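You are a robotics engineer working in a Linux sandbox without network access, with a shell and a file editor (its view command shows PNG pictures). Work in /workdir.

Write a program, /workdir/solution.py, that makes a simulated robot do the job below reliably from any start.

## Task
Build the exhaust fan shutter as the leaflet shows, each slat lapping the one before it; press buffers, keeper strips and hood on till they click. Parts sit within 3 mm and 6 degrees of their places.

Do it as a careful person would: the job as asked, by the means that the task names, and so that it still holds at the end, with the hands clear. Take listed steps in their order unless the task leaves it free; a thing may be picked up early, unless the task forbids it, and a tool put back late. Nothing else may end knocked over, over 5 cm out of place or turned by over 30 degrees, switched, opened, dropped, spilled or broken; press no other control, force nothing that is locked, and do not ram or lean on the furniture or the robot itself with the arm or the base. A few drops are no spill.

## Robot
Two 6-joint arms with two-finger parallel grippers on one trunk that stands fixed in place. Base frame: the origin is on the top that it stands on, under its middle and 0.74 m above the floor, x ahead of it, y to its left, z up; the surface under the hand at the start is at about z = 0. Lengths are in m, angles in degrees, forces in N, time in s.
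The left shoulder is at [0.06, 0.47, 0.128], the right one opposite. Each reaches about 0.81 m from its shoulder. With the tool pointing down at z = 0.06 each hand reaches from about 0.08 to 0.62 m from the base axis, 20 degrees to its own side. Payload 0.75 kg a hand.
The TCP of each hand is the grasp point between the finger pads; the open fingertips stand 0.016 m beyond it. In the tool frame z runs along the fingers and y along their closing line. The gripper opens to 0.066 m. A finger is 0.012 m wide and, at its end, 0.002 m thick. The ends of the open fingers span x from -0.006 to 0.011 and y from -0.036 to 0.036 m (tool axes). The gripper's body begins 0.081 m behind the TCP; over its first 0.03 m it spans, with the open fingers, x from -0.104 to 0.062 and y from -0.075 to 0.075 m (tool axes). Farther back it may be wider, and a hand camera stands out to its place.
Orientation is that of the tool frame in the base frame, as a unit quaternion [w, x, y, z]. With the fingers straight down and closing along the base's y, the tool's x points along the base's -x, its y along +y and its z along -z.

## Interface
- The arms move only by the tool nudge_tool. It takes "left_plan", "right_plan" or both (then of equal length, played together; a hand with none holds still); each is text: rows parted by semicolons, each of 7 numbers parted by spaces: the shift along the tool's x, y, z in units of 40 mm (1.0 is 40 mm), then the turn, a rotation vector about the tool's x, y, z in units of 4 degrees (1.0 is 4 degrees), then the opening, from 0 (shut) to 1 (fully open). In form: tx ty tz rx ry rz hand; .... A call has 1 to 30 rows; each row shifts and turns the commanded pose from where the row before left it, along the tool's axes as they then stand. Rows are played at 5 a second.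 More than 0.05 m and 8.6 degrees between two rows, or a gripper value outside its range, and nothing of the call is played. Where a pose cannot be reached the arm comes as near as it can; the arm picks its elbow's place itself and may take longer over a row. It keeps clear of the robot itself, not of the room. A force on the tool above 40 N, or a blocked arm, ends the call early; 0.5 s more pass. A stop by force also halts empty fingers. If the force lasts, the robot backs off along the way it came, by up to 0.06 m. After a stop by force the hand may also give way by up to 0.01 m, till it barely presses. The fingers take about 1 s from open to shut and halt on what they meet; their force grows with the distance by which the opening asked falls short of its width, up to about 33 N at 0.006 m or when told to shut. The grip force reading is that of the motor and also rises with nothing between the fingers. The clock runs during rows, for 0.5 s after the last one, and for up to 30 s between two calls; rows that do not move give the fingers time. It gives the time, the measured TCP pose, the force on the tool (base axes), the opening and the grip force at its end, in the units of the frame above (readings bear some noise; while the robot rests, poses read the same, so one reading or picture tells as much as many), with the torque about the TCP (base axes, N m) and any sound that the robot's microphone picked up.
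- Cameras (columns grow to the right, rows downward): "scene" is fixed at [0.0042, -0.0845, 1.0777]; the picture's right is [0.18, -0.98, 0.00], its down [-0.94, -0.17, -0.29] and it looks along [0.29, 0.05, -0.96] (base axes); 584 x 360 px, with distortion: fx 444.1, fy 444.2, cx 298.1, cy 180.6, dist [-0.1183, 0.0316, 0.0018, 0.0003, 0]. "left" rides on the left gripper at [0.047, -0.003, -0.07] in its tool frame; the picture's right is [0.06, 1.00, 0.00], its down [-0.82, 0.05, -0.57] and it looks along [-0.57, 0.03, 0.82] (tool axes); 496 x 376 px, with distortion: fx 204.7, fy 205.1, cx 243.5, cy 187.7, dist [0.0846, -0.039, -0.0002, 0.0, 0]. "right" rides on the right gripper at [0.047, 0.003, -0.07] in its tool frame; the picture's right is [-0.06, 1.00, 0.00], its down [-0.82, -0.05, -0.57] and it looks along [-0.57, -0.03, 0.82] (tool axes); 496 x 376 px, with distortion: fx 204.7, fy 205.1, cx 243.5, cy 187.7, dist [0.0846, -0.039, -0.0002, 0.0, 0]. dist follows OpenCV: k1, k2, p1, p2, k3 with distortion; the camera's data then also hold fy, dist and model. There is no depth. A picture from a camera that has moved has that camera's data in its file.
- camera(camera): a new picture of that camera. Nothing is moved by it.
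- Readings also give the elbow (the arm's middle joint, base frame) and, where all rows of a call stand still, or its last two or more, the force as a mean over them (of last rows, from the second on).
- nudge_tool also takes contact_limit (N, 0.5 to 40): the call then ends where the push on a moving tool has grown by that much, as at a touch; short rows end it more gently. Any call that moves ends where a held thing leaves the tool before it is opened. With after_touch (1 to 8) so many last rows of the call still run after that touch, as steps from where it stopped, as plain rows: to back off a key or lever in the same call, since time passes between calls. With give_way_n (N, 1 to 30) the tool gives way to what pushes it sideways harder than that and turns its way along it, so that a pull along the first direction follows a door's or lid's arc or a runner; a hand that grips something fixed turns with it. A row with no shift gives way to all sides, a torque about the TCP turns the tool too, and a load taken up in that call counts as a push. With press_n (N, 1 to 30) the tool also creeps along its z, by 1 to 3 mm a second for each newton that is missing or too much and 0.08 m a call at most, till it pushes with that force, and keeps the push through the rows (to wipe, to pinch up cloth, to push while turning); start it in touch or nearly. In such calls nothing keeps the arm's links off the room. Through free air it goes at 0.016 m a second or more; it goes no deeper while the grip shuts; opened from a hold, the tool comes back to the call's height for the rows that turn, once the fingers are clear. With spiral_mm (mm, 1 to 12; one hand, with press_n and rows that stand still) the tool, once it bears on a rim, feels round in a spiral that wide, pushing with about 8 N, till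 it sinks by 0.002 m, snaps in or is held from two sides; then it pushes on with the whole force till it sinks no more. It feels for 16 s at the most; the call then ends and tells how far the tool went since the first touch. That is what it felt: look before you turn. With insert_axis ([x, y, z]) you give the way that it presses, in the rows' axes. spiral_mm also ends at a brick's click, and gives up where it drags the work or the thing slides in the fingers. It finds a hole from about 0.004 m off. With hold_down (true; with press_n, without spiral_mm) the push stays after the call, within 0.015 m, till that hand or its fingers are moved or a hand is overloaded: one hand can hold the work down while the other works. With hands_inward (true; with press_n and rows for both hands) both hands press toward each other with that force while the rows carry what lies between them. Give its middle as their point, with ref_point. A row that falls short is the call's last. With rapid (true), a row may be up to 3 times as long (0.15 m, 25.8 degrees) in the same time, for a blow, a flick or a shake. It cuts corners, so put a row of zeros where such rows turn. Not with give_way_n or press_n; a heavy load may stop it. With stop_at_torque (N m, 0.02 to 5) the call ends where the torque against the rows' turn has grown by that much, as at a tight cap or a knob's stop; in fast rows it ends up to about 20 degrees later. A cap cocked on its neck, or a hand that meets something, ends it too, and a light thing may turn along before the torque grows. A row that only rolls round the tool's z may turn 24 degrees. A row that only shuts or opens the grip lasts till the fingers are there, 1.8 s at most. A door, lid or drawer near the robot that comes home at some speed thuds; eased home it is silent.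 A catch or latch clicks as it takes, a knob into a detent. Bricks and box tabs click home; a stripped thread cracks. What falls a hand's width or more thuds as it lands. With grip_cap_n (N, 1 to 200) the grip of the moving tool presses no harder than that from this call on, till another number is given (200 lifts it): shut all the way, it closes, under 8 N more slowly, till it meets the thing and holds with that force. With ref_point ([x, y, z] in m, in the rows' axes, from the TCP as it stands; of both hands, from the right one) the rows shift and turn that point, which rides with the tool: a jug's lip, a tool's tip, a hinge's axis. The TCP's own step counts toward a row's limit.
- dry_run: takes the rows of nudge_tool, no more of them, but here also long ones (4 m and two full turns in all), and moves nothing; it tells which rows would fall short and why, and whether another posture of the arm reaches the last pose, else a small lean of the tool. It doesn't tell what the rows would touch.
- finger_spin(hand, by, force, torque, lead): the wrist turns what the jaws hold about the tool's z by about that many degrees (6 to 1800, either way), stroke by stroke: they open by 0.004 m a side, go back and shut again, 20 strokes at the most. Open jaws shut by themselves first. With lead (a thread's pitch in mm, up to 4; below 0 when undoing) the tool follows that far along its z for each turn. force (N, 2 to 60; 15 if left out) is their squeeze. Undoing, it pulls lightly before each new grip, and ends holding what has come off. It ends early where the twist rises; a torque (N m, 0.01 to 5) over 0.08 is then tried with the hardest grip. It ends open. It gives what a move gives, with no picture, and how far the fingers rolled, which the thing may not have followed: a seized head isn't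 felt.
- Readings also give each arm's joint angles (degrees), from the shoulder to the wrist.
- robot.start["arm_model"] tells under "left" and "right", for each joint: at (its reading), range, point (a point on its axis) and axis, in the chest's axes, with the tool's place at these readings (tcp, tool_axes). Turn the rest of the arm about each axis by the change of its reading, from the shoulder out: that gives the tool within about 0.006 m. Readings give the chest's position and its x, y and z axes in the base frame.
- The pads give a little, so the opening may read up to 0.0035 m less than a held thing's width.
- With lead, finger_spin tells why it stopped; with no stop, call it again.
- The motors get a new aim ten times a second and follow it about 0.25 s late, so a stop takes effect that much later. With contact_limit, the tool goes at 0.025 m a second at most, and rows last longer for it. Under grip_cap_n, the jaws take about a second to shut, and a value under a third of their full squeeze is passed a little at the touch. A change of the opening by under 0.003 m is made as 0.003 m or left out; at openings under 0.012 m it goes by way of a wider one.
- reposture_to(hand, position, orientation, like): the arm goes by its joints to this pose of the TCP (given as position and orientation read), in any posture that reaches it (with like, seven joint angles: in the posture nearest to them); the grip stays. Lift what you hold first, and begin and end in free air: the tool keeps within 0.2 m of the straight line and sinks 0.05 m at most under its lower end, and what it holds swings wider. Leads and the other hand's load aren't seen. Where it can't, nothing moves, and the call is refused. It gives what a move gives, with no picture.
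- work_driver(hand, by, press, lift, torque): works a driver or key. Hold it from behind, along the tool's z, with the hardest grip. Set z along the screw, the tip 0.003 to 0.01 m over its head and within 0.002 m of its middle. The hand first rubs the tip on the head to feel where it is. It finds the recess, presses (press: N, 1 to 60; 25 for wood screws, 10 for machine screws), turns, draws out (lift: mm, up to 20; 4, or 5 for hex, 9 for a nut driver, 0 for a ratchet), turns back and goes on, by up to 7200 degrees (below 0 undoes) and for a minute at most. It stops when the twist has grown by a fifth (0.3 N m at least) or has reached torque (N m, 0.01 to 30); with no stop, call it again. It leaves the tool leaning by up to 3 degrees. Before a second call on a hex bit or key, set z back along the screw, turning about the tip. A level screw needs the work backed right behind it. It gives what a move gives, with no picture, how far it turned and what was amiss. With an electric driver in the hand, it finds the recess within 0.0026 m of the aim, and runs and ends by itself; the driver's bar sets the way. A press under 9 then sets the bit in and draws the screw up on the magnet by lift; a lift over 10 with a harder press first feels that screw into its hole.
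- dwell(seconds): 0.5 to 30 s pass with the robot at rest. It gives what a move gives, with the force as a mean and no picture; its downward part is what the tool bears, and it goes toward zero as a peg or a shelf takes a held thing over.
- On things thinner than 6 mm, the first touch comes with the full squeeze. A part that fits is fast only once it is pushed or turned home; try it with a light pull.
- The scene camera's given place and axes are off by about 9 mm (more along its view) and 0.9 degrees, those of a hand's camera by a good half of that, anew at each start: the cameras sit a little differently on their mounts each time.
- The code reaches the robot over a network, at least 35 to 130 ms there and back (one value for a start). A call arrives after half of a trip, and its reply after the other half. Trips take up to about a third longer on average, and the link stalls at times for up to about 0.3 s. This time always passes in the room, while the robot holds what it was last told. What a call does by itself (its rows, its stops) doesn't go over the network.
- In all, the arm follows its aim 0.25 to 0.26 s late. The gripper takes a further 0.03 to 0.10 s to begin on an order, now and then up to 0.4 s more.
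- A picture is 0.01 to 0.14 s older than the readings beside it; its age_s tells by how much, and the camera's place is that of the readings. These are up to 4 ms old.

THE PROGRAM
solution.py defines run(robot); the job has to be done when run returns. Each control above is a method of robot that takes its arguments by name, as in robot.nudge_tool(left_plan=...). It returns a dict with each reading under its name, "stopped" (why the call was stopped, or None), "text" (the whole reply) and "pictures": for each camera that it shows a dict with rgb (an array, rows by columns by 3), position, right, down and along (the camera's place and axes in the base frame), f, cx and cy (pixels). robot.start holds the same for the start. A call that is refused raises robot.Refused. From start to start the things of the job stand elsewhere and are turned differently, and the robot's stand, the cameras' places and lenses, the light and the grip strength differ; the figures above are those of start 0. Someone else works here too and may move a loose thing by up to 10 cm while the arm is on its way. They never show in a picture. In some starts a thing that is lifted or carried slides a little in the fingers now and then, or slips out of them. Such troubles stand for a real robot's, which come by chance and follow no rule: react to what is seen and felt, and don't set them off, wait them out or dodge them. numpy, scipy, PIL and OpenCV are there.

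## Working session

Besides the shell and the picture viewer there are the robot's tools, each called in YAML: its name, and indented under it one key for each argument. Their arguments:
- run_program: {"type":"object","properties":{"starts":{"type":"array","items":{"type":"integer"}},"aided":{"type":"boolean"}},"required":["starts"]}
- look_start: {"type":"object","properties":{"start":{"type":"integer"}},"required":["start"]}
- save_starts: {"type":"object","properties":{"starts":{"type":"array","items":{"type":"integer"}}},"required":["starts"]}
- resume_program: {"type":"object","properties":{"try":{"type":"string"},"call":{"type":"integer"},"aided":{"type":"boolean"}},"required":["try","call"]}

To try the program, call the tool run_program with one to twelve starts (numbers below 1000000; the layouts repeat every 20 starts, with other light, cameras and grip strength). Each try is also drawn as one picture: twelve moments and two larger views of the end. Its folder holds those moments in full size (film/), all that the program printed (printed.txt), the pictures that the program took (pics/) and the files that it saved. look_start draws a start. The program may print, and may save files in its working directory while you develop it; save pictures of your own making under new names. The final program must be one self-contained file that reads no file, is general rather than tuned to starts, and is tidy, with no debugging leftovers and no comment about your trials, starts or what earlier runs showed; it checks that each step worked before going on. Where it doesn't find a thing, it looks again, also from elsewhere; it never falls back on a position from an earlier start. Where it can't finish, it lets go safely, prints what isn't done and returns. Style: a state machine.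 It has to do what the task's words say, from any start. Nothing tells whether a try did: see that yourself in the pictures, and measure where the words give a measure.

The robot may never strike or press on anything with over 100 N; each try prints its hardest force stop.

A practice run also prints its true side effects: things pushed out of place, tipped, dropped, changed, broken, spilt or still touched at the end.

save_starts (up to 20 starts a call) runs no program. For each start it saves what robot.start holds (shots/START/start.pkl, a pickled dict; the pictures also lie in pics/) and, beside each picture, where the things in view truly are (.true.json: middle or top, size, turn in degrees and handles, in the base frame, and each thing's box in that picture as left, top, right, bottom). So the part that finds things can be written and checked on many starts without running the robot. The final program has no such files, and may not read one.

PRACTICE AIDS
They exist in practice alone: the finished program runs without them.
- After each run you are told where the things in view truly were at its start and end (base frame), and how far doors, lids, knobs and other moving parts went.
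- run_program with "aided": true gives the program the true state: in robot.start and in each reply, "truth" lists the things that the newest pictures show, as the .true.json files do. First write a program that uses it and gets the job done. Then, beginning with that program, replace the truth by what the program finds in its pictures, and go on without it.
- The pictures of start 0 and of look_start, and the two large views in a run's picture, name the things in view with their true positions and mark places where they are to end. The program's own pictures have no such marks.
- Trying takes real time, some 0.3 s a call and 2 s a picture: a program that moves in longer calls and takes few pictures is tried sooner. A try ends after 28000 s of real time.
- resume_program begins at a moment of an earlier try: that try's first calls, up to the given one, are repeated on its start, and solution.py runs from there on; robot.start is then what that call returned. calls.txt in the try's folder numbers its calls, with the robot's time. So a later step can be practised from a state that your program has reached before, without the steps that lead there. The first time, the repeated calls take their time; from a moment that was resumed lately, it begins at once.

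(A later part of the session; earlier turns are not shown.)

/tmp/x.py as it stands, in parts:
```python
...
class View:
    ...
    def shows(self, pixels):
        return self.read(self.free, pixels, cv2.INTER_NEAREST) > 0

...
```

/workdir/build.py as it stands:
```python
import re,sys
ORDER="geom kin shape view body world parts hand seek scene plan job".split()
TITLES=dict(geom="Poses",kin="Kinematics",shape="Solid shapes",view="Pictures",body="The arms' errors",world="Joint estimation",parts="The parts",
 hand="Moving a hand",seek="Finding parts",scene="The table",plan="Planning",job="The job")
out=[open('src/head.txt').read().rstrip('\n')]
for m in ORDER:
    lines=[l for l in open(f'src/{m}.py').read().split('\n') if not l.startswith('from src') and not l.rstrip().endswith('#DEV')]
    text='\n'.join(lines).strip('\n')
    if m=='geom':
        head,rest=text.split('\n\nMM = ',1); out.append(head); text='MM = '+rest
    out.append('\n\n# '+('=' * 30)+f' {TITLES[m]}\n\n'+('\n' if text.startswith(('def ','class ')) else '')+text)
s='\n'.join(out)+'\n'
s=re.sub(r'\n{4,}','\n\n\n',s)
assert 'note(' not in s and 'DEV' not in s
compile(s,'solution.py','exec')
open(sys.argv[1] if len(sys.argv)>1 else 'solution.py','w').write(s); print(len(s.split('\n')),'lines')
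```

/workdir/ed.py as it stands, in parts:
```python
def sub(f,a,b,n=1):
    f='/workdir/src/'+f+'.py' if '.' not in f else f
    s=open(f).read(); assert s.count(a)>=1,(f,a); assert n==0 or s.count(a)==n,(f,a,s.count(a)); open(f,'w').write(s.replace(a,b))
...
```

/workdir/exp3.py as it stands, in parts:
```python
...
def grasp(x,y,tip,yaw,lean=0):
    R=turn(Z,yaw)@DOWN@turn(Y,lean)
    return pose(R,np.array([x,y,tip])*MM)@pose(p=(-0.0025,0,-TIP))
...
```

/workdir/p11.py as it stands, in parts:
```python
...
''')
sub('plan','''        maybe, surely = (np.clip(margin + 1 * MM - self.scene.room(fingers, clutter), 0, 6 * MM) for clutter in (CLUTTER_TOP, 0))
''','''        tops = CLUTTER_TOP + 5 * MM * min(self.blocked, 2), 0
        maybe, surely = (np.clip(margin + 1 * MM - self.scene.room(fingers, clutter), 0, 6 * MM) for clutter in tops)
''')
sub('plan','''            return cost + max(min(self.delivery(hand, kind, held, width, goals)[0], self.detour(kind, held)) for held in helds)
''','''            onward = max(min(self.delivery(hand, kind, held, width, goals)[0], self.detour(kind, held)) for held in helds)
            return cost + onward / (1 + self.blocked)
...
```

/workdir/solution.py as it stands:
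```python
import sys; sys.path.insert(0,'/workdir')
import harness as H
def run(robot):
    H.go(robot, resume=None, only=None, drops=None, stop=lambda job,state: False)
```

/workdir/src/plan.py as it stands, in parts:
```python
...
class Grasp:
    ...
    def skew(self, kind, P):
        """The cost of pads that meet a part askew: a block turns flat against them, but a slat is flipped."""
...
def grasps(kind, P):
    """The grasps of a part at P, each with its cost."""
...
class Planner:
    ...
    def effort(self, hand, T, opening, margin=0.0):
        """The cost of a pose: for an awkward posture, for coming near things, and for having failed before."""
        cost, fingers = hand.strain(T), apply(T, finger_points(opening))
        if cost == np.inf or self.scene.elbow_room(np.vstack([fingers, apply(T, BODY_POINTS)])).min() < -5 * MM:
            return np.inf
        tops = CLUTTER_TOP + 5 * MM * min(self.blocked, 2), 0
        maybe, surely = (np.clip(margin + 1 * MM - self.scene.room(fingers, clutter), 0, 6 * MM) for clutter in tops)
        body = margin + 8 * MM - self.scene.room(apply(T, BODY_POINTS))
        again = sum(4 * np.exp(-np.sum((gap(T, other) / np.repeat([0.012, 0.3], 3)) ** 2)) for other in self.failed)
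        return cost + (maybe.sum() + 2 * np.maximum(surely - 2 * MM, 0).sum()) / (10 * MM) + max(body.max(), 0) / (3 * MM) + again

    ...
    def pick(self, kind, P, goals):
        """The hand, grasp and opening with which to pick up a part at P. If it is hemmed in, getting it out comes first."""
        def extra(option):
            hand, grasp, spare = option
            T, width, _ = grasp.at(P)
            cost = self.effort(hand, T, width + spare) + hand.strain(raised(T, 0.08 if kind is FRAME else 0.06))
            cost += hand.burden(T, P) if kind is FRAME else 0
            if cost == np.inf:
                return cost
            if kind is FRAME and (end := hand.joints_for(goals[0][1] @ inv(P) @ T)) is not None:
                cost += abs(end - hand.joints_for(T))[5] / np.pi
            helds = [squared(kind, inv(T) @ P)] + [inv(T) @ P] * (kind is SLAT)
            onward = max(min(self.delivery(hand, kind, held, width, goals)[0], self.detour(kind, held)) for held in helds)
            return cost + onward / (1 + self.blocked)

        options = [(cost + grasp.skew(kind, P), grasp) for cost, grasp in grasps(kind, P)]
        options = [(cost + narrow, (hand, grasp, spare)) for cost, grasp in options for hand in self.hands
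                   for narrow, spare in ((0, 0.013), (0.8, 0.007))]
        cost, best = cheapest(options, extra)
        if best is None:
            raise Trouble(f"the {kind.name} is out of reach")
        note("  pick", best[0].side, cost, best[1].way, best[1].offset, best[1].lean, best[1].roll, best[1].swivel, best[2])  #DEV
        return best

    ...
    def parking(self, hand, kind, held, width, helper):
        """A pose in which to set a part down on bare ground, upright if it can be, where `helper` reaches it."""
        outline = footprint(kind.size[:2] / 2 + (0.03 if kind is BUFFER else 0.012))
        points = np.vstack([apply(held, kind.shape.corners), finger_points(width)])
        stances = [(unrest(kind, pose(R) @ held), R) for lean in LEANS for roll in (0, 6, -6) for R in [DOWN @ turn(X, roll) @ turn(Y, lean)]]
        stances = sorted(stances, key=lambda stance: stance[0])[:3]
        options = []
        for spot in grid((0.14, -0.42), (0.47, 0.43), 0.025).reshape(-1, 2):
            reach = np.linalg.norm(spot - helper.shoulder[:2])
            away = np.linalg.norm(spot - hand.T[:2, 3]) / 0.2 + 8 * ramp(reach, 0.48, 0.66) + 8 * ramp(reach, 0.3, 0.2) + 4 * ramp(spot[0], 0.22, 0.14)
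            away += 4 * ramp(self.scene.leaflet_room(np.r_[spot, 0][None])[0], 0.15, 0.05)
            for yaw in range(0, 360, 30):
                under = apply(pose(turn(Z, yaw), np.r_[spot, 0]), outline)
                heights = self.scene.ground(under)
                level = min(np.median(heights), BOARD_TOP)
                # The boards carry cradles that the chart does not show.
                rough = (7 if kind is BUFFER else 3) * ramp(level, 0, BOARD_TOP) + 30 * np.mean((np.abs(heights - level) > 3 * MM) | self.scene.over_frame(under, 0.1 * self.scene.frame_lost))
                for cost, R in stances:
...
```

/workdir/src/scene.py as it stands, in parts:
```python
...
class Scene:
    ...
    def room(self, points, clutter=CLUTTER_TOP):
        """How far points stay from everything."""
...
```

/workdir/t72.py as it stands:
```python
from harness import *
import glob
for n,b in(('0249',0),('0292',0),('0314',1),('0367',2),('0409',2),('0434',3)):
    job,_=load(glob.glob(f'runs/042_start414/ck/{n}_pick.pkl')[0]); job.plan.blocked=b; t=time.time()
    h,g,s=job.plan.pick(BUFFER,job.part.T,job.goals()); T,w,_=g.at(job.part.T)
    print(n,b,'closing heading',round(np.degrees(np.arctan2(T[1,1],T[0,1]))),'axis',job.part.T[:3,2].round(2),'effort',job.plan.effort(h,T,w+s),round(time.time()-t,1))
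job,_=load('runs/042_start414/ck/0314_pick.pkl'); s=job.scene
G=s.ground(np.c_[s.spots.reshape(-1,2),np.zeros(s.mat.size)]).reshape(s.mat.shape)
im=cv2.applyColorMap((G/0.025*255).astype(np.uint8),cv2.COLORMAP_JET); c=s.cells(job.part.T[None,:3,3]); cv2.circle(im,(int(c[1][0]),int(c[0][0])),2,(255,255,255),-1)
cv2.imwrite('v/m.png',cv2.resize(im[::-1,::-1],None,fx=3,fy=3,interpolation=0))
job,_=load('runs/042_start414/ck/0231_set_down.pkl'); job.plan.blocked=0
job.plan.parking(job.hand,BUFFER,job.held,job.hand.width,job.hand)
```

```bash
cd /workdir && cat src/scene.py && cat src/head.txt
```

```text
from src.seek import *

CELL = 2.5 * MM
MAT_TOP = 1.5 * MM
CLUTTER_TOP = 0.022
HEAP_TOP = 0.13
LEAFLET_LEAN = 0.47
SLACK = spread(0.8, 0.8, 0.4, 0.4)
FRAME_BULK = Shape([box(-109, 109, -99, 99, 0, 6, ""), box(-93, 93, -99, 99, 0, 44, "")])


class Scene:
    """What is known of the table: the frame with the parts seated in it, the bare ground, the leaflet and any heap of cloth."""

    def __init__(self, world):
        self.world, self.frame, self.frame_misses = world, None, 0
        self.seated, self.riders, self.assembly = [], [], FRAME.shape
        self.spots = grid(*TABLE, CELL)
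        self.mat, self.board, self.paper, self.cloth, self.screen = np.zeros((5,) + self.spots.shape[:2], np.float32)
        self.heap_room = np.ones(self.spots.shape[:2])
        # For each y of the chart: the x of the line of the leaflet's foot, and how far to the side the leaflet is.
        self.leaflet_foot, self.leaflet_aside = np.full((2, self.spots.shape[1]), 9.0)

    def add_seated(self, kind, T):
        self.seated.append((kind, T))
        solids = [moved(solid, at) for part, at in self.seated for solid in part.solids]
        self.riders, self.assembly = [(Shape(solids), None)], Shape(FRAME.solids + solids)

    @property
    def frame_lost(self):
        return self.frame_misses > 1

    def over_frame(self, points, margin=0.0):
        if self.frame is None:
            return np.zeros(points.shape[:-1], bool)
        local = (points[..., :2] - self.frame.T[:2, 3]) @ self.frame.T[:2, :2]
        return np.all(np.abs(local) < FRAME.size[:2] / 2 + margin, -1)

    def chart(self, view):
        """Notes where a view shows bare mat, bare board, paper, cloth and the screen. What earlier views showed there fades."""
        for layer, tint, level in ((self.mat, "mat", MAT_TOP), (self.board, "wood", BOARD_TOP), (self.paper, "pale", 0),
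                                   (self.cloth, "cloth", 0.01), (self.screen, "green", 0.02)):
            found, seen = tint_at(view, tint, self.spots, level)
            if layer is self.screen:
                found = cv2.morphologyEx(cv2.medianBlur(found * seen, 3), cv2.MORPH_CLOSE, np.ones((27, 27)))
            if self.frame:
                near = seen & self.over_frame(self.spots, 0.07)
                eye, *spots = apply(inv(self.frame.T), np.vstack([view.camera[:3, 3], np.insert(self.spots[near], 2, level, 1)]))
                seen[near] = FRAME_BULK.cast(eye, np.reshape(spots, (-1, 3)) - eye)[0] > 1
            layer[seen] = np.maximum(0.7 * layer, found)[seen]
            layer[self.over_frame(self.spots, 3 * MM)] = tint == "mat"

    def chart_anew(self, views):
        for layer in (self.mat, self.board, self.paper, self.cloth, self.screen):
            layer[:] = 0
        for view in views:
            self.chart(view)
        blobs = label(cv2.blur(self.cloth, (7, 7)) > 0.5)[0]
        heap = (blobs > 0) & (np.bincount(blobs.ravel())[blobs] * CELL ** 2 > 0.05 ** 2)
        if heap.any():
            self.heap_room = (distance_transform_edt(~heap) - distance_transform_edt(heap)) * CELL
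        on_table = np.maximum(self.mat, self.board).sum(0) * CELL > 0.05
        sheet = cv2.blur(self.paper * (np.maximum(self.mat, self.board) < 0.5) * on_table, (9, 9)) > 0.35
        sheet = cv2.morphologyEx(sheet.astype(np.uint8), cv2.MORPH_CLOSE, np.ones((9, 9)))
        sheet = cv2.morphologyEx(sheet, cv2.MORPH_OPEN, np.ones((33, 49)))
        if sheet.any():
            rows = np.nonzero(sheet.any(0))[0]
            foot, y = self.spots[sheet.argmax(0), 0, 0][rows], self.spots[0, :, 1]
            lines = [x + slope * (y - y[row]) for x, row in zip(foot[::4], rows[::4]) for slope in np.arange(-0.15, 0.16, 0.01)]
            self.leaflet_foot = max(lines, key=lambda line: ramp(np.abs(line[rows] - foot), 4 * MM, 0).sum())
            self.leaflet_aside = distance_transform_edt(~sheet.any(0)) * CELL

    def cells(self, points):
        return tuple(np.clip(np.round((points[:, :2] - TABLE[0]) / CELL).astype(int), 0, np.array(self.mat.shape) - 1).T)

    def ground(self, points, clutter=CLUTTER_TOP):
        """The height of what lies under some points, the frame left aside; `clutter` where no bare ground was seen."""
        mat, board, screen = (ramp(layer[self.cells(points)], 0.15, 0.45) for layer in (self.mat, self.board, self.screen))
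        return np.maximum(board * BOARD_TOP + (1 - board) * (1 - mat) * clutter, screen * CLUTTER_TOP)

    def open_space(self):
        """How far each cell is from the boards and the screen."""
        taken = cv2.morphologyEx((np.maximum(self.board, self.screen) > 0.4).astype(np.uint8), cv2.MORPH_OPEN, np.ones((3, 3)))
        return (cv2.distanceTransform(1 - taken, cv2.DIST_L2, 5) - cv2.distanceTransform(taken, cv2.DIST_L2, 5)) * CELL

    def leaflet_room(self, points):
        row = self.cells(points)[1]
        room = self.leaflet_foot[row] + LEAFLET_LEAN * points[:, 2] - points[:, 0]
        return np.where(self.leaflet_aside[row] > 0, np.maximum(room, self.leaflet_aside[row]), room)

    def elbow_room(self, points):
        """How far points stay from the tall things."""
        heap = np.maximum(self.heap_room[self.cells(points)] - 0.025, points[:, 2] - HEAP_TOP)
        return np.min([self.leaflet_room(points) - 6 * MM, heap, post_room(points) + 0.02], 0)

    def room(self, points, clutter=CLUTTER_TOP):
        """How far points stay from everything."""
        room = points[:, 2] - self.ground(points, clutter)
        near = self.over_frame(points, 0.01)
        if near.any():
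            built = self.assembly.clearance(apply(inv(self.frame.T), points[near]))
            room[near] = np.minimum(room[near], np.maximum(built, points[near, 2] - FRAME.size[2] - 0.03))
        return np.minimum(room, self.elbow_room(points))

    def near_frame(self, kind, point):
        """Whether a part with its middle at a point may lie on the frame."""
        return kind is not FRAME and self.over_frame(point, kind.size[0] / 2 + 0.005)

    def support(self, kind, yaw, spot):
        """How a part comes to lie on the frame and the ground round it: how it is tipped, and how high the foot of its middle is."""
        under = footprint(kind.size[:2] / 2 - 3 * MM)
        local = apply(inv(self.frame.T), spot * (1, 1, 0) + under @ turn(Z, yaw).T)
        heights = np.maximum(5 * (1 - self.assembly.cast(5 * Z, local - 5 * Z)[0]), 3 * MM)
        slopes = grid((-0.4, -0.4), (0.41, 0.41), 0.025).reshape(-1, 2) * (kind.size[:2] > 0.1)
        levels = (heights - slopes @ under[:, :2].T).max(1)
        best = np.argmin(levels + 0.01 * np.linalg.norm(slopes, axis=1))
        return rot(turn(Z, yaw) @ (slopes[best, 1], -slopes[best, 0], 0)), levels[best]

    def lies(self, view, lead, R):
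        """The ways in which the part of a lead can lie, turned by R: on the ground, or on the frame. Each is a turn and a middle."""
        kind, eye = lead.kind, view.camera[:3, 3]

        def middle(foot):
            return eye + (lead.point - eye) * (eye[2] - foot - np.ptp(kind.shape.corners @ R[2]) / 2) / (eye[2] - lead.point[2])

        ways = [(R, middle(0 if kind is FRAME else 0.007))]
        if self.near_frame(kind, lead.point):
            foot = self.support(kind, lead.yaw, middle(0.025))[1]
            tip, foot = self.support(kind, lead.yaw, middle(foot))
            ways += [(tip @ R, middle(foot))] * bool(foot > 0.012)
        return ways

    def has_room(self, kind, T):
        """Whether a loose part can be at T: not sunk into the table or the frame, and not where another one is seated."""
        if kind is FRAME:
            return True
        core = apply(inv(self.frame.T) @ T, kind.middle + np.linspace(-0.4, 0.4, 9)[:, None] * kind.size * X)
        taken = any(np.linalg.norm(apply(at, part.middle) - core[4]) < 0.007 for part, at in self.seated)
        return not taken and core[4, 2] > -4 * MM and np.mean(self.assembly.clearance(core) < -2.5 * MM) < 0.3

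    def blockers(self, view, kind):
        """What may hide a thing of this kind in a view."""
        return self.riders if kind is FRAME else [(self.assembly, inv(view.camera) @ self.frame.T)]

    def guise(self, view, kind):
        """The shape by which a kind is sought, and what may hide it. The frame is sought with all that is seated in it."""
        return (self.assembly, []) if kind is FRAME else (kind.shape, self.blockers(view, kind))

    def loose_leads(self, view, kind, near=None):
        return [lead for lead in leads(view, kind, self.guise(view, kind)[0], self.leaflet_room, near) if self.is_loose(lead)]

    def is_loose(self, lead):
        """Whether a lead is on the table, and not on the robot or another tall thing."""
        if np.any(lead.point[:2] < TABLE[0] + 0.045) or np.any(lead.point[:2] > TABLE[1] - 0.045) or post_room(lead.point[None])[0] < 0:
            return False
        return self.elbow_room(lead.point[None])[0] > (0.05 if lead.kind is FRAME else -0.01)

    def discount(self, view):
        """Keeps the frame and the seated parts in a view from being taken for loose ones."""
        if self.frame:
            view.discount(self.assembly, inv(view.camera) @ self.frame.T)
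        return view

    def agree(self, views, kind, place):
        """Fits a kind in some views at once, from a rough place. Returns how well it explains them, and its pose."""
        def fit_in(view, doubt):
            (seen, slack), (shape, blockers) = self.world.expect(view, Place(T, SLACK)), self.guise(view, kind)
            return view.fit(shape, seen, doubt + slack, blockers), slack

        T, doubt = place.T, place.doubt
        for view in views:
            into = both(view.camera[:3, :3].T)
            fit, slack = fit_in(view, into @ doubt @ into.T)
            if fit is None:
                return 0, T
            told = into.T @ np.linalg.solve(fit.information @ slack + np.eye(6), fit.information) @ into
            doubt = np.linalg.inv(np.linalg.inv(doubt) + told)
            T = nudged(T, doubt @ told @ gap(view.camera @ fit.measured, T))
        fits = [fit_in(view, 0)[0] for view in views[len(views) == 1:]]
        score = np.mean([merit(view, kind, fit) for view, fit in zip(views, fits or [fit])])
        return score - oddness(kind, T) - 0.3 * (not self.has_room(kind, T)), T

    def first_guess(self, view, lead, lax):
        """How the part of a lead lies, as far as one view tells. How far it is from the camera is known the least."""
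        kind, eye, best = lead.kind, view.camera[:3, 3], (-np.inf, None)
        askew = lax > 1 or self.near_frame(kind, lead.point)
        for rests, lax in [(kind.rests, lax)] + [(kind.props, max(lax, 2))] * bool(askew):
            for R, _ in rests if best[0] < 0.78 else ():
                for way, middle in self.lies(view, lead, turn(Z, lead.yaw) @ R):
                    place = resting(kind, way, middle, np.sqrt(lax) * (1.5 if kind is BUFFER else 4), lax)
                    ray = (middle - eye) / (eye - middle)[2]
                    place.doubt[:3, :3] += (lax * 9 * MM) ** 2 * np.outer(ray, ray) * (kind is not FRAME or leaning(kind, way))
                    best = max(best, self.agree([view], kind, place), key=lambda guess: guess[0])
        return best

    def weigh(self, views, kind, poses):
        """The ways in which a part can lie at or like some poses, each with how well it explains some views; the best first."""
        ways = [(T[:3, :3], apply(T, kind.middle)) for T in poses] + [(R, apply(poses[0], kind.middle)) for R in other_rests(kind, poses[0])]
        return sorted((self.agree(views, kind, resting(kind, R, middle, 4, 2)) for R, middle in ways), key=lambda guess: -guess[0])

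    def find(self, view, kind, place, blockers):
        T, cov = self.world.expect(view, place)
        fit = view.fit(kind.shape, T, 2 * cov, self.blockers(view, kind) + list(blockers), 0.76)
        note("  sight", kind.name, view, kind, fit, T)  #DEV
        if fit and kind is FRAME and fit.count < 130 and len(self.seated) > 5:
            # Where little of the frame itself shows, what is seated in it tells whether the right edges were taken.
            whole = max(view.fit(self.assembly, T, 2 * cov, blockers), view.refine(self.assembly, T, 2 * cov, blockers, gap(fit.T, T)), key=worth)
            ahead = apply(inv(fit.T), T[2, 3] * np.array([[0, -0.4, 1], [0, 0.4, 1]]))
            if whole and np.abs(apply(whole.T, ahead) - apply(fit.T, ahead)).max() > 1.3 * MM:
                fit = whole
                note("  whole", kind.name, view, kind, fit, T)  #DEV
        return fit if fit and fit.count >= 15 else None

    def adopt(self, views, kind, T):
        """The place of a part that some views show at T. The arms learn from them."""
        near, place = (resting(kind, T[:3, :3], apply(T, kind.middle), shift) for shift in (2, 15))
        for view, fit in [(view, self.find(view, kind, near, ())) for view in views]:
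            if worth(fit) > 0.68:
                self.world.add(view, place, fit)
        return near if place.slot is None else place

    def sight(self, view, kind, place, least=0.68, blockers=()):
        """Looks for a thing at its place in a view, and learns from it. Tells whether it was there."""
        fit = self.find(view, kind, place, blockers)
        if worth(fit) > least:
            self.world.add(view, place, fit)
        return worth(fit) > least

    def whereabouts(self, view, blockers):
        """Places at which to look for the frame, each with how unlikely it is: where it was, then farther and farther off."""
        yield 0, self.frame
        yield 0.06, standing(self.frame.T, 8, 4)
        for shift in 0.035 * np.array([0 * X, X, -X, Y, -Y]):
            T, cov = self.world.expect(view, standing(pose(p=shift) @ self.frame.T, 20, 10))
            fit = view.fit(self.assembly, T, 2 * cov, blockers)
            if worth(fit) > 0.68:
                yield 0.12, standing(view.camera @ fit.T, 8, 4)

    def sight_frame(self, view, blockers=()):
        """Finds the frame in a view, close by or a little way off. A view in which it is hidden says nothing against it."""
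        if len(view.edges(FRAME.shape, self.world.expect(view, self.frame)[0], self.riders + list(blockers), FRAME.shape.spacing)[0]) < 20:
            return True
        best = 0.57, None, None
        for cost, place in self.whereabouts(view, blockers):
            fit = self.find(view, FRAME, place, blockers)
            best = max(best, (worth(fit) - cost, place, fit), key=lambda option: option[0])
            if best[0] > 0.7:
                break
        _, place, fit = best
        self.frame_misses = 0 if fit else self.frame_misses + 1
        if fit:
            self.frame = place if place is self.frame else standing(view.camera @ fit.T, 8, 4)
            self.world.add(view, self.frame, fit)
        return bool(fit)

    def touch_frame(self):
        """The frame has been touched and may have crept."""
        self.frame = standing(self.frame.T, 2, 1)
"""Builds the exhaust fan shutter: screen, two buffers, five slats, two keeper strips and the hood, in the leaflet's order.

The hand cameras find the parts by fitting their shapes to the pictures; the same fits tell how far each arm is off its
readings. The frame is first brought to where both hands reach it. The class Job is the state machine.
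"""
```

```bash
cd /workdir && cat ed.py && cp -r src old/src_042b && cat > p12.py <<'EOF'
from ed import *
sub('plan','''        tops = CLUTTER_TOP + 5 * MM * min(self.blocked, 2), 0
        maybe, surely = (np.clip(margin + 1 * MM - self.scene.room(fingers, clutter), 0, 6 * MM) for clutter in tops)
''','''        maybe, surely = (np.clip(margin + 1 * MM - self.scene.room(fingers, clutter), 0, 6 * MM) for clutter in (CLUTTER_TOP, 0))
        if self.blocked:
            # What lies round the part is then higher and wider than the chart shows.
            round_about = [fingers + min(self.blocked, 2) * (7 * MM * way - 5 * MM * Z * (way @ way)) for way in (X, -X, Y, -Y)]
            maybe = np.mean([np.clip(margin - self.scene.room(points), 0, 6 * MM) for points in round_about], 0) * 2
''')
sub('plan','''            away = np.linalg.norm(spot - hand.T[:2, 3]) / 0.2 + ''','''            away = np.linalg.norm(spot - hand.T[:2, 3]) / (0.1 if kind is BUFFER else 0.2) + ''')
EOF
python p12.py && python t72.py 2>&1 | tail -30
```

```text
def sub(f,a,b,n=1):
    f='/workdir/src/'+f+'.py' if '.' not in f else f
    s=open(f).read(); assert s.count(a)>=1,(f,a); assert n==0 or s.count(a)==n,(f,a,s.count(a)); open(f,'w').write(s.replace(a,b))
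def span(f,a,b,new):
    f='/workdir/src/'+f+'.py'; s=open(f).read(); i=s.index(a); j=s.index(b,i+1); open(f,'w').write(s[:i]+new+s[j:])
   pick left 15.7 -1 0 -40 0 0 0.013
0249 0 closing heading -46 axis [0.72 0.69 0.05] effort 1.7075822461826868e-106 4.7
   pick left 17.3 1 0.0025 20 0 0 0.013
0292 0 closing heading 133 axis [0.73 0.69 0.06] effort 1.4985381241738511 4.6
   pick left 10.7 1 0 28 0 0 0.013
0314 1 closing heading -47 axis [-0.73 -0.68 -0.01] effort 1.8996306005338484 5.0
   pick left 24.2 1 0 -20 0 0 0.013
0367 2 closing heading 44 axis [0.72 0.69 0.  ] effort 15.907375350247651 5.1
   pick left 26.5 -1 0 -28 0 0 0.013
0409 2 closing heading 44 axis [-0.72 -0.7   0.01] effort 17.424895968749865 4.6
   pick left 27.7 -1 0 -10 0 0 0.013
0434 3 closing heading 54 axis [-0.6  -0.8  -0.02] effort 21.796385958058252 4.6
   parking 7.3 [[-0.66 -0.5   0.56  0.36] [-0.38  0.87  0.32  0.4 ] [-0.64  0.   -0.77  0.02] [ 0.    0.    0.    1.  ]]
```

```bash
cd /workdir && ls runs/042_start414/dbg | sed -n 60,140p | tr '\n' ' '; cat src/parts.py | sed -n 1,117p
```

```text
0106_30_held.pkl 0108_31_held.jpg 0108_31_held.pkl 0108_32_sight.jpg 0108_32_sight.pkl 0113_33_held.jpg 0113_33_held.pkl 0113_34_sight.jpg 0113_34_sight.pkl 0122_35_held.jpg 0122_35_held.pkl 0122_36_sight.jpg 0122_36_sight.pkl 0134_37_held.jpg 0134_37_held.pkl 0134_38_sight.jpg 0134_38_sight.pkl 0139_39_sight.jpg 0139_39_sight.pkl 0139_40_seated.jpg 0139_40_seated.pkl 0141_41_sight.jpg 0141_41_sight.pkl 0144_42_examine.jpg 0144_42_examine.pkl 0146_43_examine.jpg 0146_43_examine.pkl 0146_44_sight.jpg 0146_44_sight.pkl 0146_45_sight.jpg 0146_45_sight.pkl 0148_46_sight.jpg 0148_46_sight.pkl 0156_47_held.jpg 0156_47_held.pkl 0158_48_held.jpg 0158_48_held.pkl 0158_49_sight.jpg 0158_49_sight.pkl 0158_50_sight.jpg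 0158_50_sight.pkl 0158_51_sight.jpg 0158_51_sight.pkl 0167_52_held.jpg 0167_52_held.pkl 0167_53_sight.jpg 0167_53_sight.pkl 0167_54_sight.jpg 0167_54_sight.pkl 0171_55_held.jpg 0171_55_held.pkl 0171_56_sight.jpg 0171_56_sight.pkl 0171_57_sight.jpg 0171_57_sight.pkl 0180_58_held.jpg 0180_58_held.pkl 0180_59_sight.jpg 0180_59_sight.pkl 0180_60_sight.jpg 0180_60_sight.pkl 0187_61_held.jpg 0187_61_held.pkl 0187_62_sight.jpg 0187_62_sight.pkl 0187_63_sight.jpg 0187_63_sight.pkl 0196_64_held.jpg 0196_64_held.pkl 0196_65_sight.jpg 0196_65_sight.pkl 0196_66_sight.jpg 0196_66_sight.pkl 0204_67_sight.jpg 0204_67_sight.pkl 0204_68_seated.jpg 0204_68_seated.pkl 0206_69_sight.jpg 0206_69_sight.pkl 0208_70_examine.jpg 0208_70_examine.pkl from src.world import *

# The parts, in mm. Each has x along its length and z up; the frame has y from the sill to the head.
POCKETS = -46.3 + 28.1 * np.arange(5)
WALL_TOP = 34
BOARD_TOP = 9 * MM


def frame_solids():
    solids = [box(-70.1, 70.1, -96, -70.2, 1.5, 19, "pale"), box(-70.1, 70.1, 74.1, 96, 1.5, WALL_TOP, "pale")]
    for s in (-1, 1):
        solids += [box(82.2 * s, 90.1 * s, -96, 96, 1.5, WALL_TOP, "pale"), box(90.1 * s, 106 * s, -96, 96, 1.5, 3.9, "pale"),
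                   box(70.1 * s, 82.2 * s, -96, 96, 1.5, 25.7, "pale"), box(63.4 * s, 70.1 * s, -70.2, 74.1, 1.5, 3.6, "pale")]
        starts = [[(y + 4.9, WALL_TOP), (y + 3, 29.7), (y + 3, 25.7)] for y in np.r_[-99, POCKETS]]
        ends = [[(y - 3, 25.7), (y - 3, 29.7), (y - 4.9, WALL_TOP)] for y in POCKETS] + [[(96, 25.7), (96, WALL_TOP)]]
        solids += [prism(0, 70.1 * s, 82.2 * s, a + b, "pale") for a, b in zip(starts, ends)]
        solids += [rod(2, WALL_TOP, 43.2, x * s, y, 2.65, "pale") for x, y in ((81, -80.1), (81, 80.1), (45, 86.1))]
        solids += [rod(2, 19, 26.3, 40 * s, -79.3, 2.3, "pale")] + [rod(2, 3.9, 4, 98.1 * s, y, 2.8, "black") for y in (-80, 80)]
    return solids


def rectangle(y0, y1, z0, z1):
    return [(0, y, z) for y in (y0, y1) for z in (z0, z1)]


def placed(x, y, z, R=None):
    return pose(R, np.array([x, y, z]) * MM)


def handle(section, offsets, clear, R=np.eye(3), bite=1.5):
    """Where a part can be gripped: its cross-section, how far from its middle, how far the fingertips stay off its foot,
    and how far past its widest place they go at the least."""
    return SimpleNamespace(section=np.array(section) @ R.T * MM, axis=R[:, 0], offsets=np.array(offsets) * MM, clear=clear * MM,
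                           bite=bite * MM)


class Kind:
    """A kind of part.

    rests: the ways in which it can lie, each with how unusual that is; props: those in which it leans on something; wobble: by how many degrees it may lie off a rest
    (roll, pitch); twins: turns that change nothing about it; ends: its points that have to meet the frame; entry: the
    height over its seat at which they first can; play: how far off they may then be; pegs: the places on its top that are
    pressed; pins: its black points."""

    def __init__(self, name, solids, spacing, handles, rests, wobble, twins, ends, entry=0, play=0.9, pegs=(), pins=(), props=()):
        self.name, self.solids, self.shape, self.handles = name, solids, Shape(solids, spacing), handles
        self.rests, self.wobble, self.twins, self.entry = rests, wobble, [pose(R) for R in twins], entry * MM
        self.play, self.props = play, props
        self.ends, self.pegs, self.pins = (np.reshape(points, (-1, 3)) * MM for points in (ends, pegs, pins))
        low, high = self.shape.corners.min(0), self.shape.corners.max(0)
        self.middle, self.size = (low + high) / 2, high - low
        self.corners = np.array(list(itertools.product(*zip(low, high))))

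    def outline(self, margin):
        return self.corners + margin * np.sign(self.corners - self.middle)


def rolls(*angles, odd=0):
    return [(turn(Z, yaw) @ turn(X, roll), odd) for roll in angles for yaw in (0, 180)]


SAME = [np.eye(3)]
HALF_TURN = [np.eye(3), turn(Z, 180)]
FRAME = Kind(
    "frame", frame_solids(), 4.0,
    handles=[handle(rectangle(74.1, 96, 0, WALL_TOP), [0, 20, -20], 11)]
    + [handle(rectangle(70.1, 90.1, 0, WALL_TOP), [0], 11, turn(Z, yaw)) for yaw in (-90, 90)],
    rests=[(turn(Z, yaw), 0) for yaw in (0, 90, 180, 270)] + [(turn(X, 1.5), 0)], wobble=(2, 2), twins=SAME, ends=[(0, 90, 0), (0, -90, 0)],
    props=[(turn(axis, 5) @ turn(Z, yaw), 0) for axis in (X, -X, Y, -Y) for yaw in (0, 90, 180, 270)])
SCREEN = Kind(
    "insect screen",
    [box(61 * s, 68.6 * s, -70.7, 70.7, 0, 4, "green") for s in (-1, 1)] + [box(-61, 61, 63 * s, 70.7 * s, 0, 4, "green") for s in (-1, 1)]
    + [box(-61, 61, -5.85, 5.85, 3.5, 16, "green"), box(-61, 61, -63, 63, 3, 3.5, "mesh")], 4.0,
    handles=[handle(rectangle(-6, 6, 4, 16), [18], 2.5)],
    rests=[(turn(Z, yaw), 0) for yaw in (0, 90)], wobble=(4, 4), twins=HALF_TURN, ends=[(68, 70, 0), (-68, -70, 0)], entry=30, play=1.4)
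BUFFER_BODY = rod(2, 0.12, 11.88, 0, 0, 5.88, "red", 16)
BUFFER = Kind(
    "buffer", [BUFFER_BODY], 1.5,
    handles=[handle(BUFFER_BODY.corners / MM @ R, offsets, clear, R)
             for R, offsets, clear in [(turn(Z, yaw), [0], 3.3) for yaw in range(0, 180, 20)] + [(turn(Y, 90), [0, 2.5, -2.5], 1.8)]],
    rests=[(np.eye(3), 0)] + [(turn(Z, yaw) @ turn(Y, 90), 0.02) for yaw in range(0, 180, 45)], wobble=(0.5, 0.5),
    twins=[turn(Z, yaw) for yaw in range(0, 360, 30)], ends=[(0, 0, 0)], entry=7.5, pegs=[(0, 0, 12)])
SLAT = Kind(
    "slat", [box(-68.7, 68.7, -18.4, 16.4, -3.1, -1.3, "pale"), box(-68.7, 68.7, -18.4, -16.9, -1.3, 7, "pale"),
             rod(0, -68.7, 68.7, 15.4, -4.3, 2.95, "grey")] + [rod(0, 68.7 * s, 80.5 * s, 15.4, -4.3, 2.25, "black") for s in (-1, 1)], 3.0,
    handles=[handle([(0, -18.4, -3.1), (0, 15.4, -7.3), (0, 18.4, -4.3), (0, -18.4, 7)], [28, 36, 20, 58], 2.2)],
    rests=rolls(0) + rolls(165, odd=0.03), wobble=(6, 4), twins=SAME, ends=[(80, 15.4, -4.3), (-80, 15.4, -4.3)], entry=7, play=1.3,
    pins=[(75, 15.4, -4.3), (-75, 15.4, -4.3)], props=rolls(40, 80, 120, -40, -80, -120, -158))
KEEPER = Kind(
    "keeper strip", [box(-88, 88, -8.95, 8.95, 0, 12, "dark")]
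    + [rod(2, z, z + 0.1, 80.2 * s, 0, 3.6, "black") for s in (-1, 1) for z in (-0.1, 12)], 3.0,
    handles=[handle(rectangle(-9, 9, 0, 12), [38, 46, 18, 10, 70], 3)],
    rests=[(np.eye(3), 0)] + rolls(90, odd=0.04), wobble=(5, 4), twins=HALF_TURN, ends=[(80, 0, 0), (-80, 0, 0)], entry=9,
    pegs=[(72, 0, 12), (-72, 0, 12)], props=rolls(30, 60))
HOOD = Kind(
    "hood", [box(-69, 69, -9, 9, 0, 9.8, "pale"), box(-69, 69, 5.75, 8.9, 9.8, 22.9, "pale"),
             prism(0, -69, 69, [(8.9, 22.9), (1.4, 36), (-1.75, 36), (5.75, 22.9)], "pale")]
    + [rod(2, z, z + 0.1, 45 * s, 0, 3.45, "black") for s in (-1, 1) for z in (-0.1, 9.8)], 3.0,
    handles=[handle([(0, y, z) for y, z in ((-9, 0), (9, 0), (8.9, 22.9), (1.4, 36), (-1.75, 36), (-9, 9.8))], [24, 34, 14, 46, 60], 3, bite=3.5)],
    rests=rolls(0, 98, 118) + rolls(-100, odd=0.02), wobble=(8, 4), twins=SAME, ends=[(45, 0, 0), (-45, 0, 0)], entry=9,
    pegs=[(45, 0, 36), (-45, 0, 36)], props=rolls(35, 68, 155, -35, -68, -135, -170))
STRIPS = (SLAT, KEEPER, HOOD)


def slat_pose(pocket, height, roll):
    return placed(0, pocket, height, turn(X, -roll)) @ placed(0, -15.4, 4.3)


def seat(kind, T, release=None):
    """A part's place in the frame's axes, and the pose at which the fingers let go of it."""
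    return SimpleNamespace(kind=kind, T=T, release=T if release is None else release)


# In the leaflet's order.
SEATS = ([seat(SCREEN, placed(0, 1.95, 3.8))] + [seat(BUFFER, placed(x, -79.3, 19)) for x in (40, -40)]
         + [seat(SLAT, slat_pose(y, 28, 4), slat_pose(y, 30.5, 6)) for y in POCKETS]
         + [seat(KEEPER, placed(x, 0, WALL_TOP, turn(Z, 90))) for x in (81, -81)] + [seat(HOOD, placed(0, 86.1, WALL_TOP))])
```

```bash
cd /workdir && cp old/src_042b/plan.py src/plan.py && cat > p12.py <<'EOF'
from ed import *
sub('plan','''        options = [(cost + grasp.skew(kind, P), grasp) for cost, grasp in grasps(kind, P)]
''','''        options = [(cost + grasp.skew(kind, P) + self.blocked * abs(grasp.lean) / 6, grasp) for cost, grasp in grasps(kind, P)]
''')
sub('plan','''            away = np.linalg.norm(spot - hand.T[:2, 3]) / 0.2 + ''','''            away = np.linalg.norm(spot - hand.T[:2, 3]) / (0.1 if kind is BUFFER else 0.2) + ''')
EOF
python p12.py && python t72.py 2>&1 | tail -30; python build.py; python -m pyflakes solution.py 2>&1 | head; grep -n "#" solution.py | grep -v "^.*=====" | head -80
```

```text
   pick left 15.7 -1 0 -40 0 0 0.013
0249 0 closing heading -46 axis [0.72 0.69 0.05] effort 1.7075822461826868e-106 3.9
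   pick left 17.3 1 0.0025 20 0 0 0.013
0292 0 closing heading 133 axis [0.73 0.69 0.06] effort 1.4985381241738511 3.9
   pick left 10.5 1 0 0 0 0 0.013
0314 1 closing heading -47 axis [-0.73 -0.68 -0.01] effort 0.006660548877557494 2.5
   pick left 8.37 -1 0 0 0 0 0.013
0367 2 closing heading -46 axis [0.72 0.69 0.  ] effort 1.3664644752980069 0.9
   pick left 7.91 1 -0.0025 0 0 0 0.013
0409 2 closing heading -46 axis [-0.72 -0.7   0.01] effort 0.4001088199119762 0.8
   pick left 10 1 0 0 0 0 0.007
0434 3 closing heading -37 axis [-0.6  -0.8  -0.02] effort 3.9671663942201216 0.7
   parking 7.3 [[-0.66 -0.5   0.56  0.36] [-0.38  0.87  0.32  0.4 ] [-0.64  0.   -0.77  0.02] [ 0.    0.    0.    1.  ]]
2270 lines
python3.13: No module named pyflakes
492:# Spread of an arm's unknown errors: joint offsets, give under its weight, place of its base, place of its camera.
592:# What one picture's reckoned camera pose may be off by, however well the arm's errors are known.
675:# The parts, in mm. Each has x along its length and z up; the frame has y from the sill to the head.
786:# In the leaflet's order.
794:# The joints stick until their command leads them by this much; the shoulder's share grows with its load.
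803:# The camera's pole and the arms' own feet: x, y, how near the robot lets a gripper come, and height.
805:# Points of a gripper, in the tool's axes, and how far the robot keeps each from that arm's foot.
822:# Points on the gripper's body and its camera, in the tool's axes.
1129:            # The edge of a wide thing answers to the filter too, but has the tint on one side.
1220:        # For each y of the chart: the x of the line of the leaflet's foot, and how far to the side the leaflet is.
1404:            # Where little of the frame itself shows, what is seated in it tells whether the right edges were taken.
1551:        self.blocked = 0  # how often the fingers have met something on their way down to this part
1681:                # The boards carry cradles that the chart does not show.
1720:            # Both hands slant down toward the part, each from its own side.
1743:# The ways in which a part may have slid between the pads.
1760:        self.hand = self.hands[1]  # the hand at work; the other one rests
1761:        self.kind = FRAME  # what is being handled
1762:        self.part, self.held, self.target = None, None, None  # its place, its pose in the tool, its seat in the frame
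1763:        self.askew = False  # whether it hangs in the fingers in some unknown way
1764:        self.released = False  # whether it has been let go on its seat
1765:        self.site = 0  # how remote the frame was when both hands last looked at it
1786:    # ---- moving and looking
1832:    # ---- finding
1972:    # ---- handling
1986:            # One picture tells too little about so small a thing: it is taken to sit as before, unless it has plainly slid.
2121:    # ---- building
2237:    # ---- setbacks
```

```bash
cd /workdir && cp solution.py old/solution_043.py && cp -r src old/src_043
```

```text
(no output)
```

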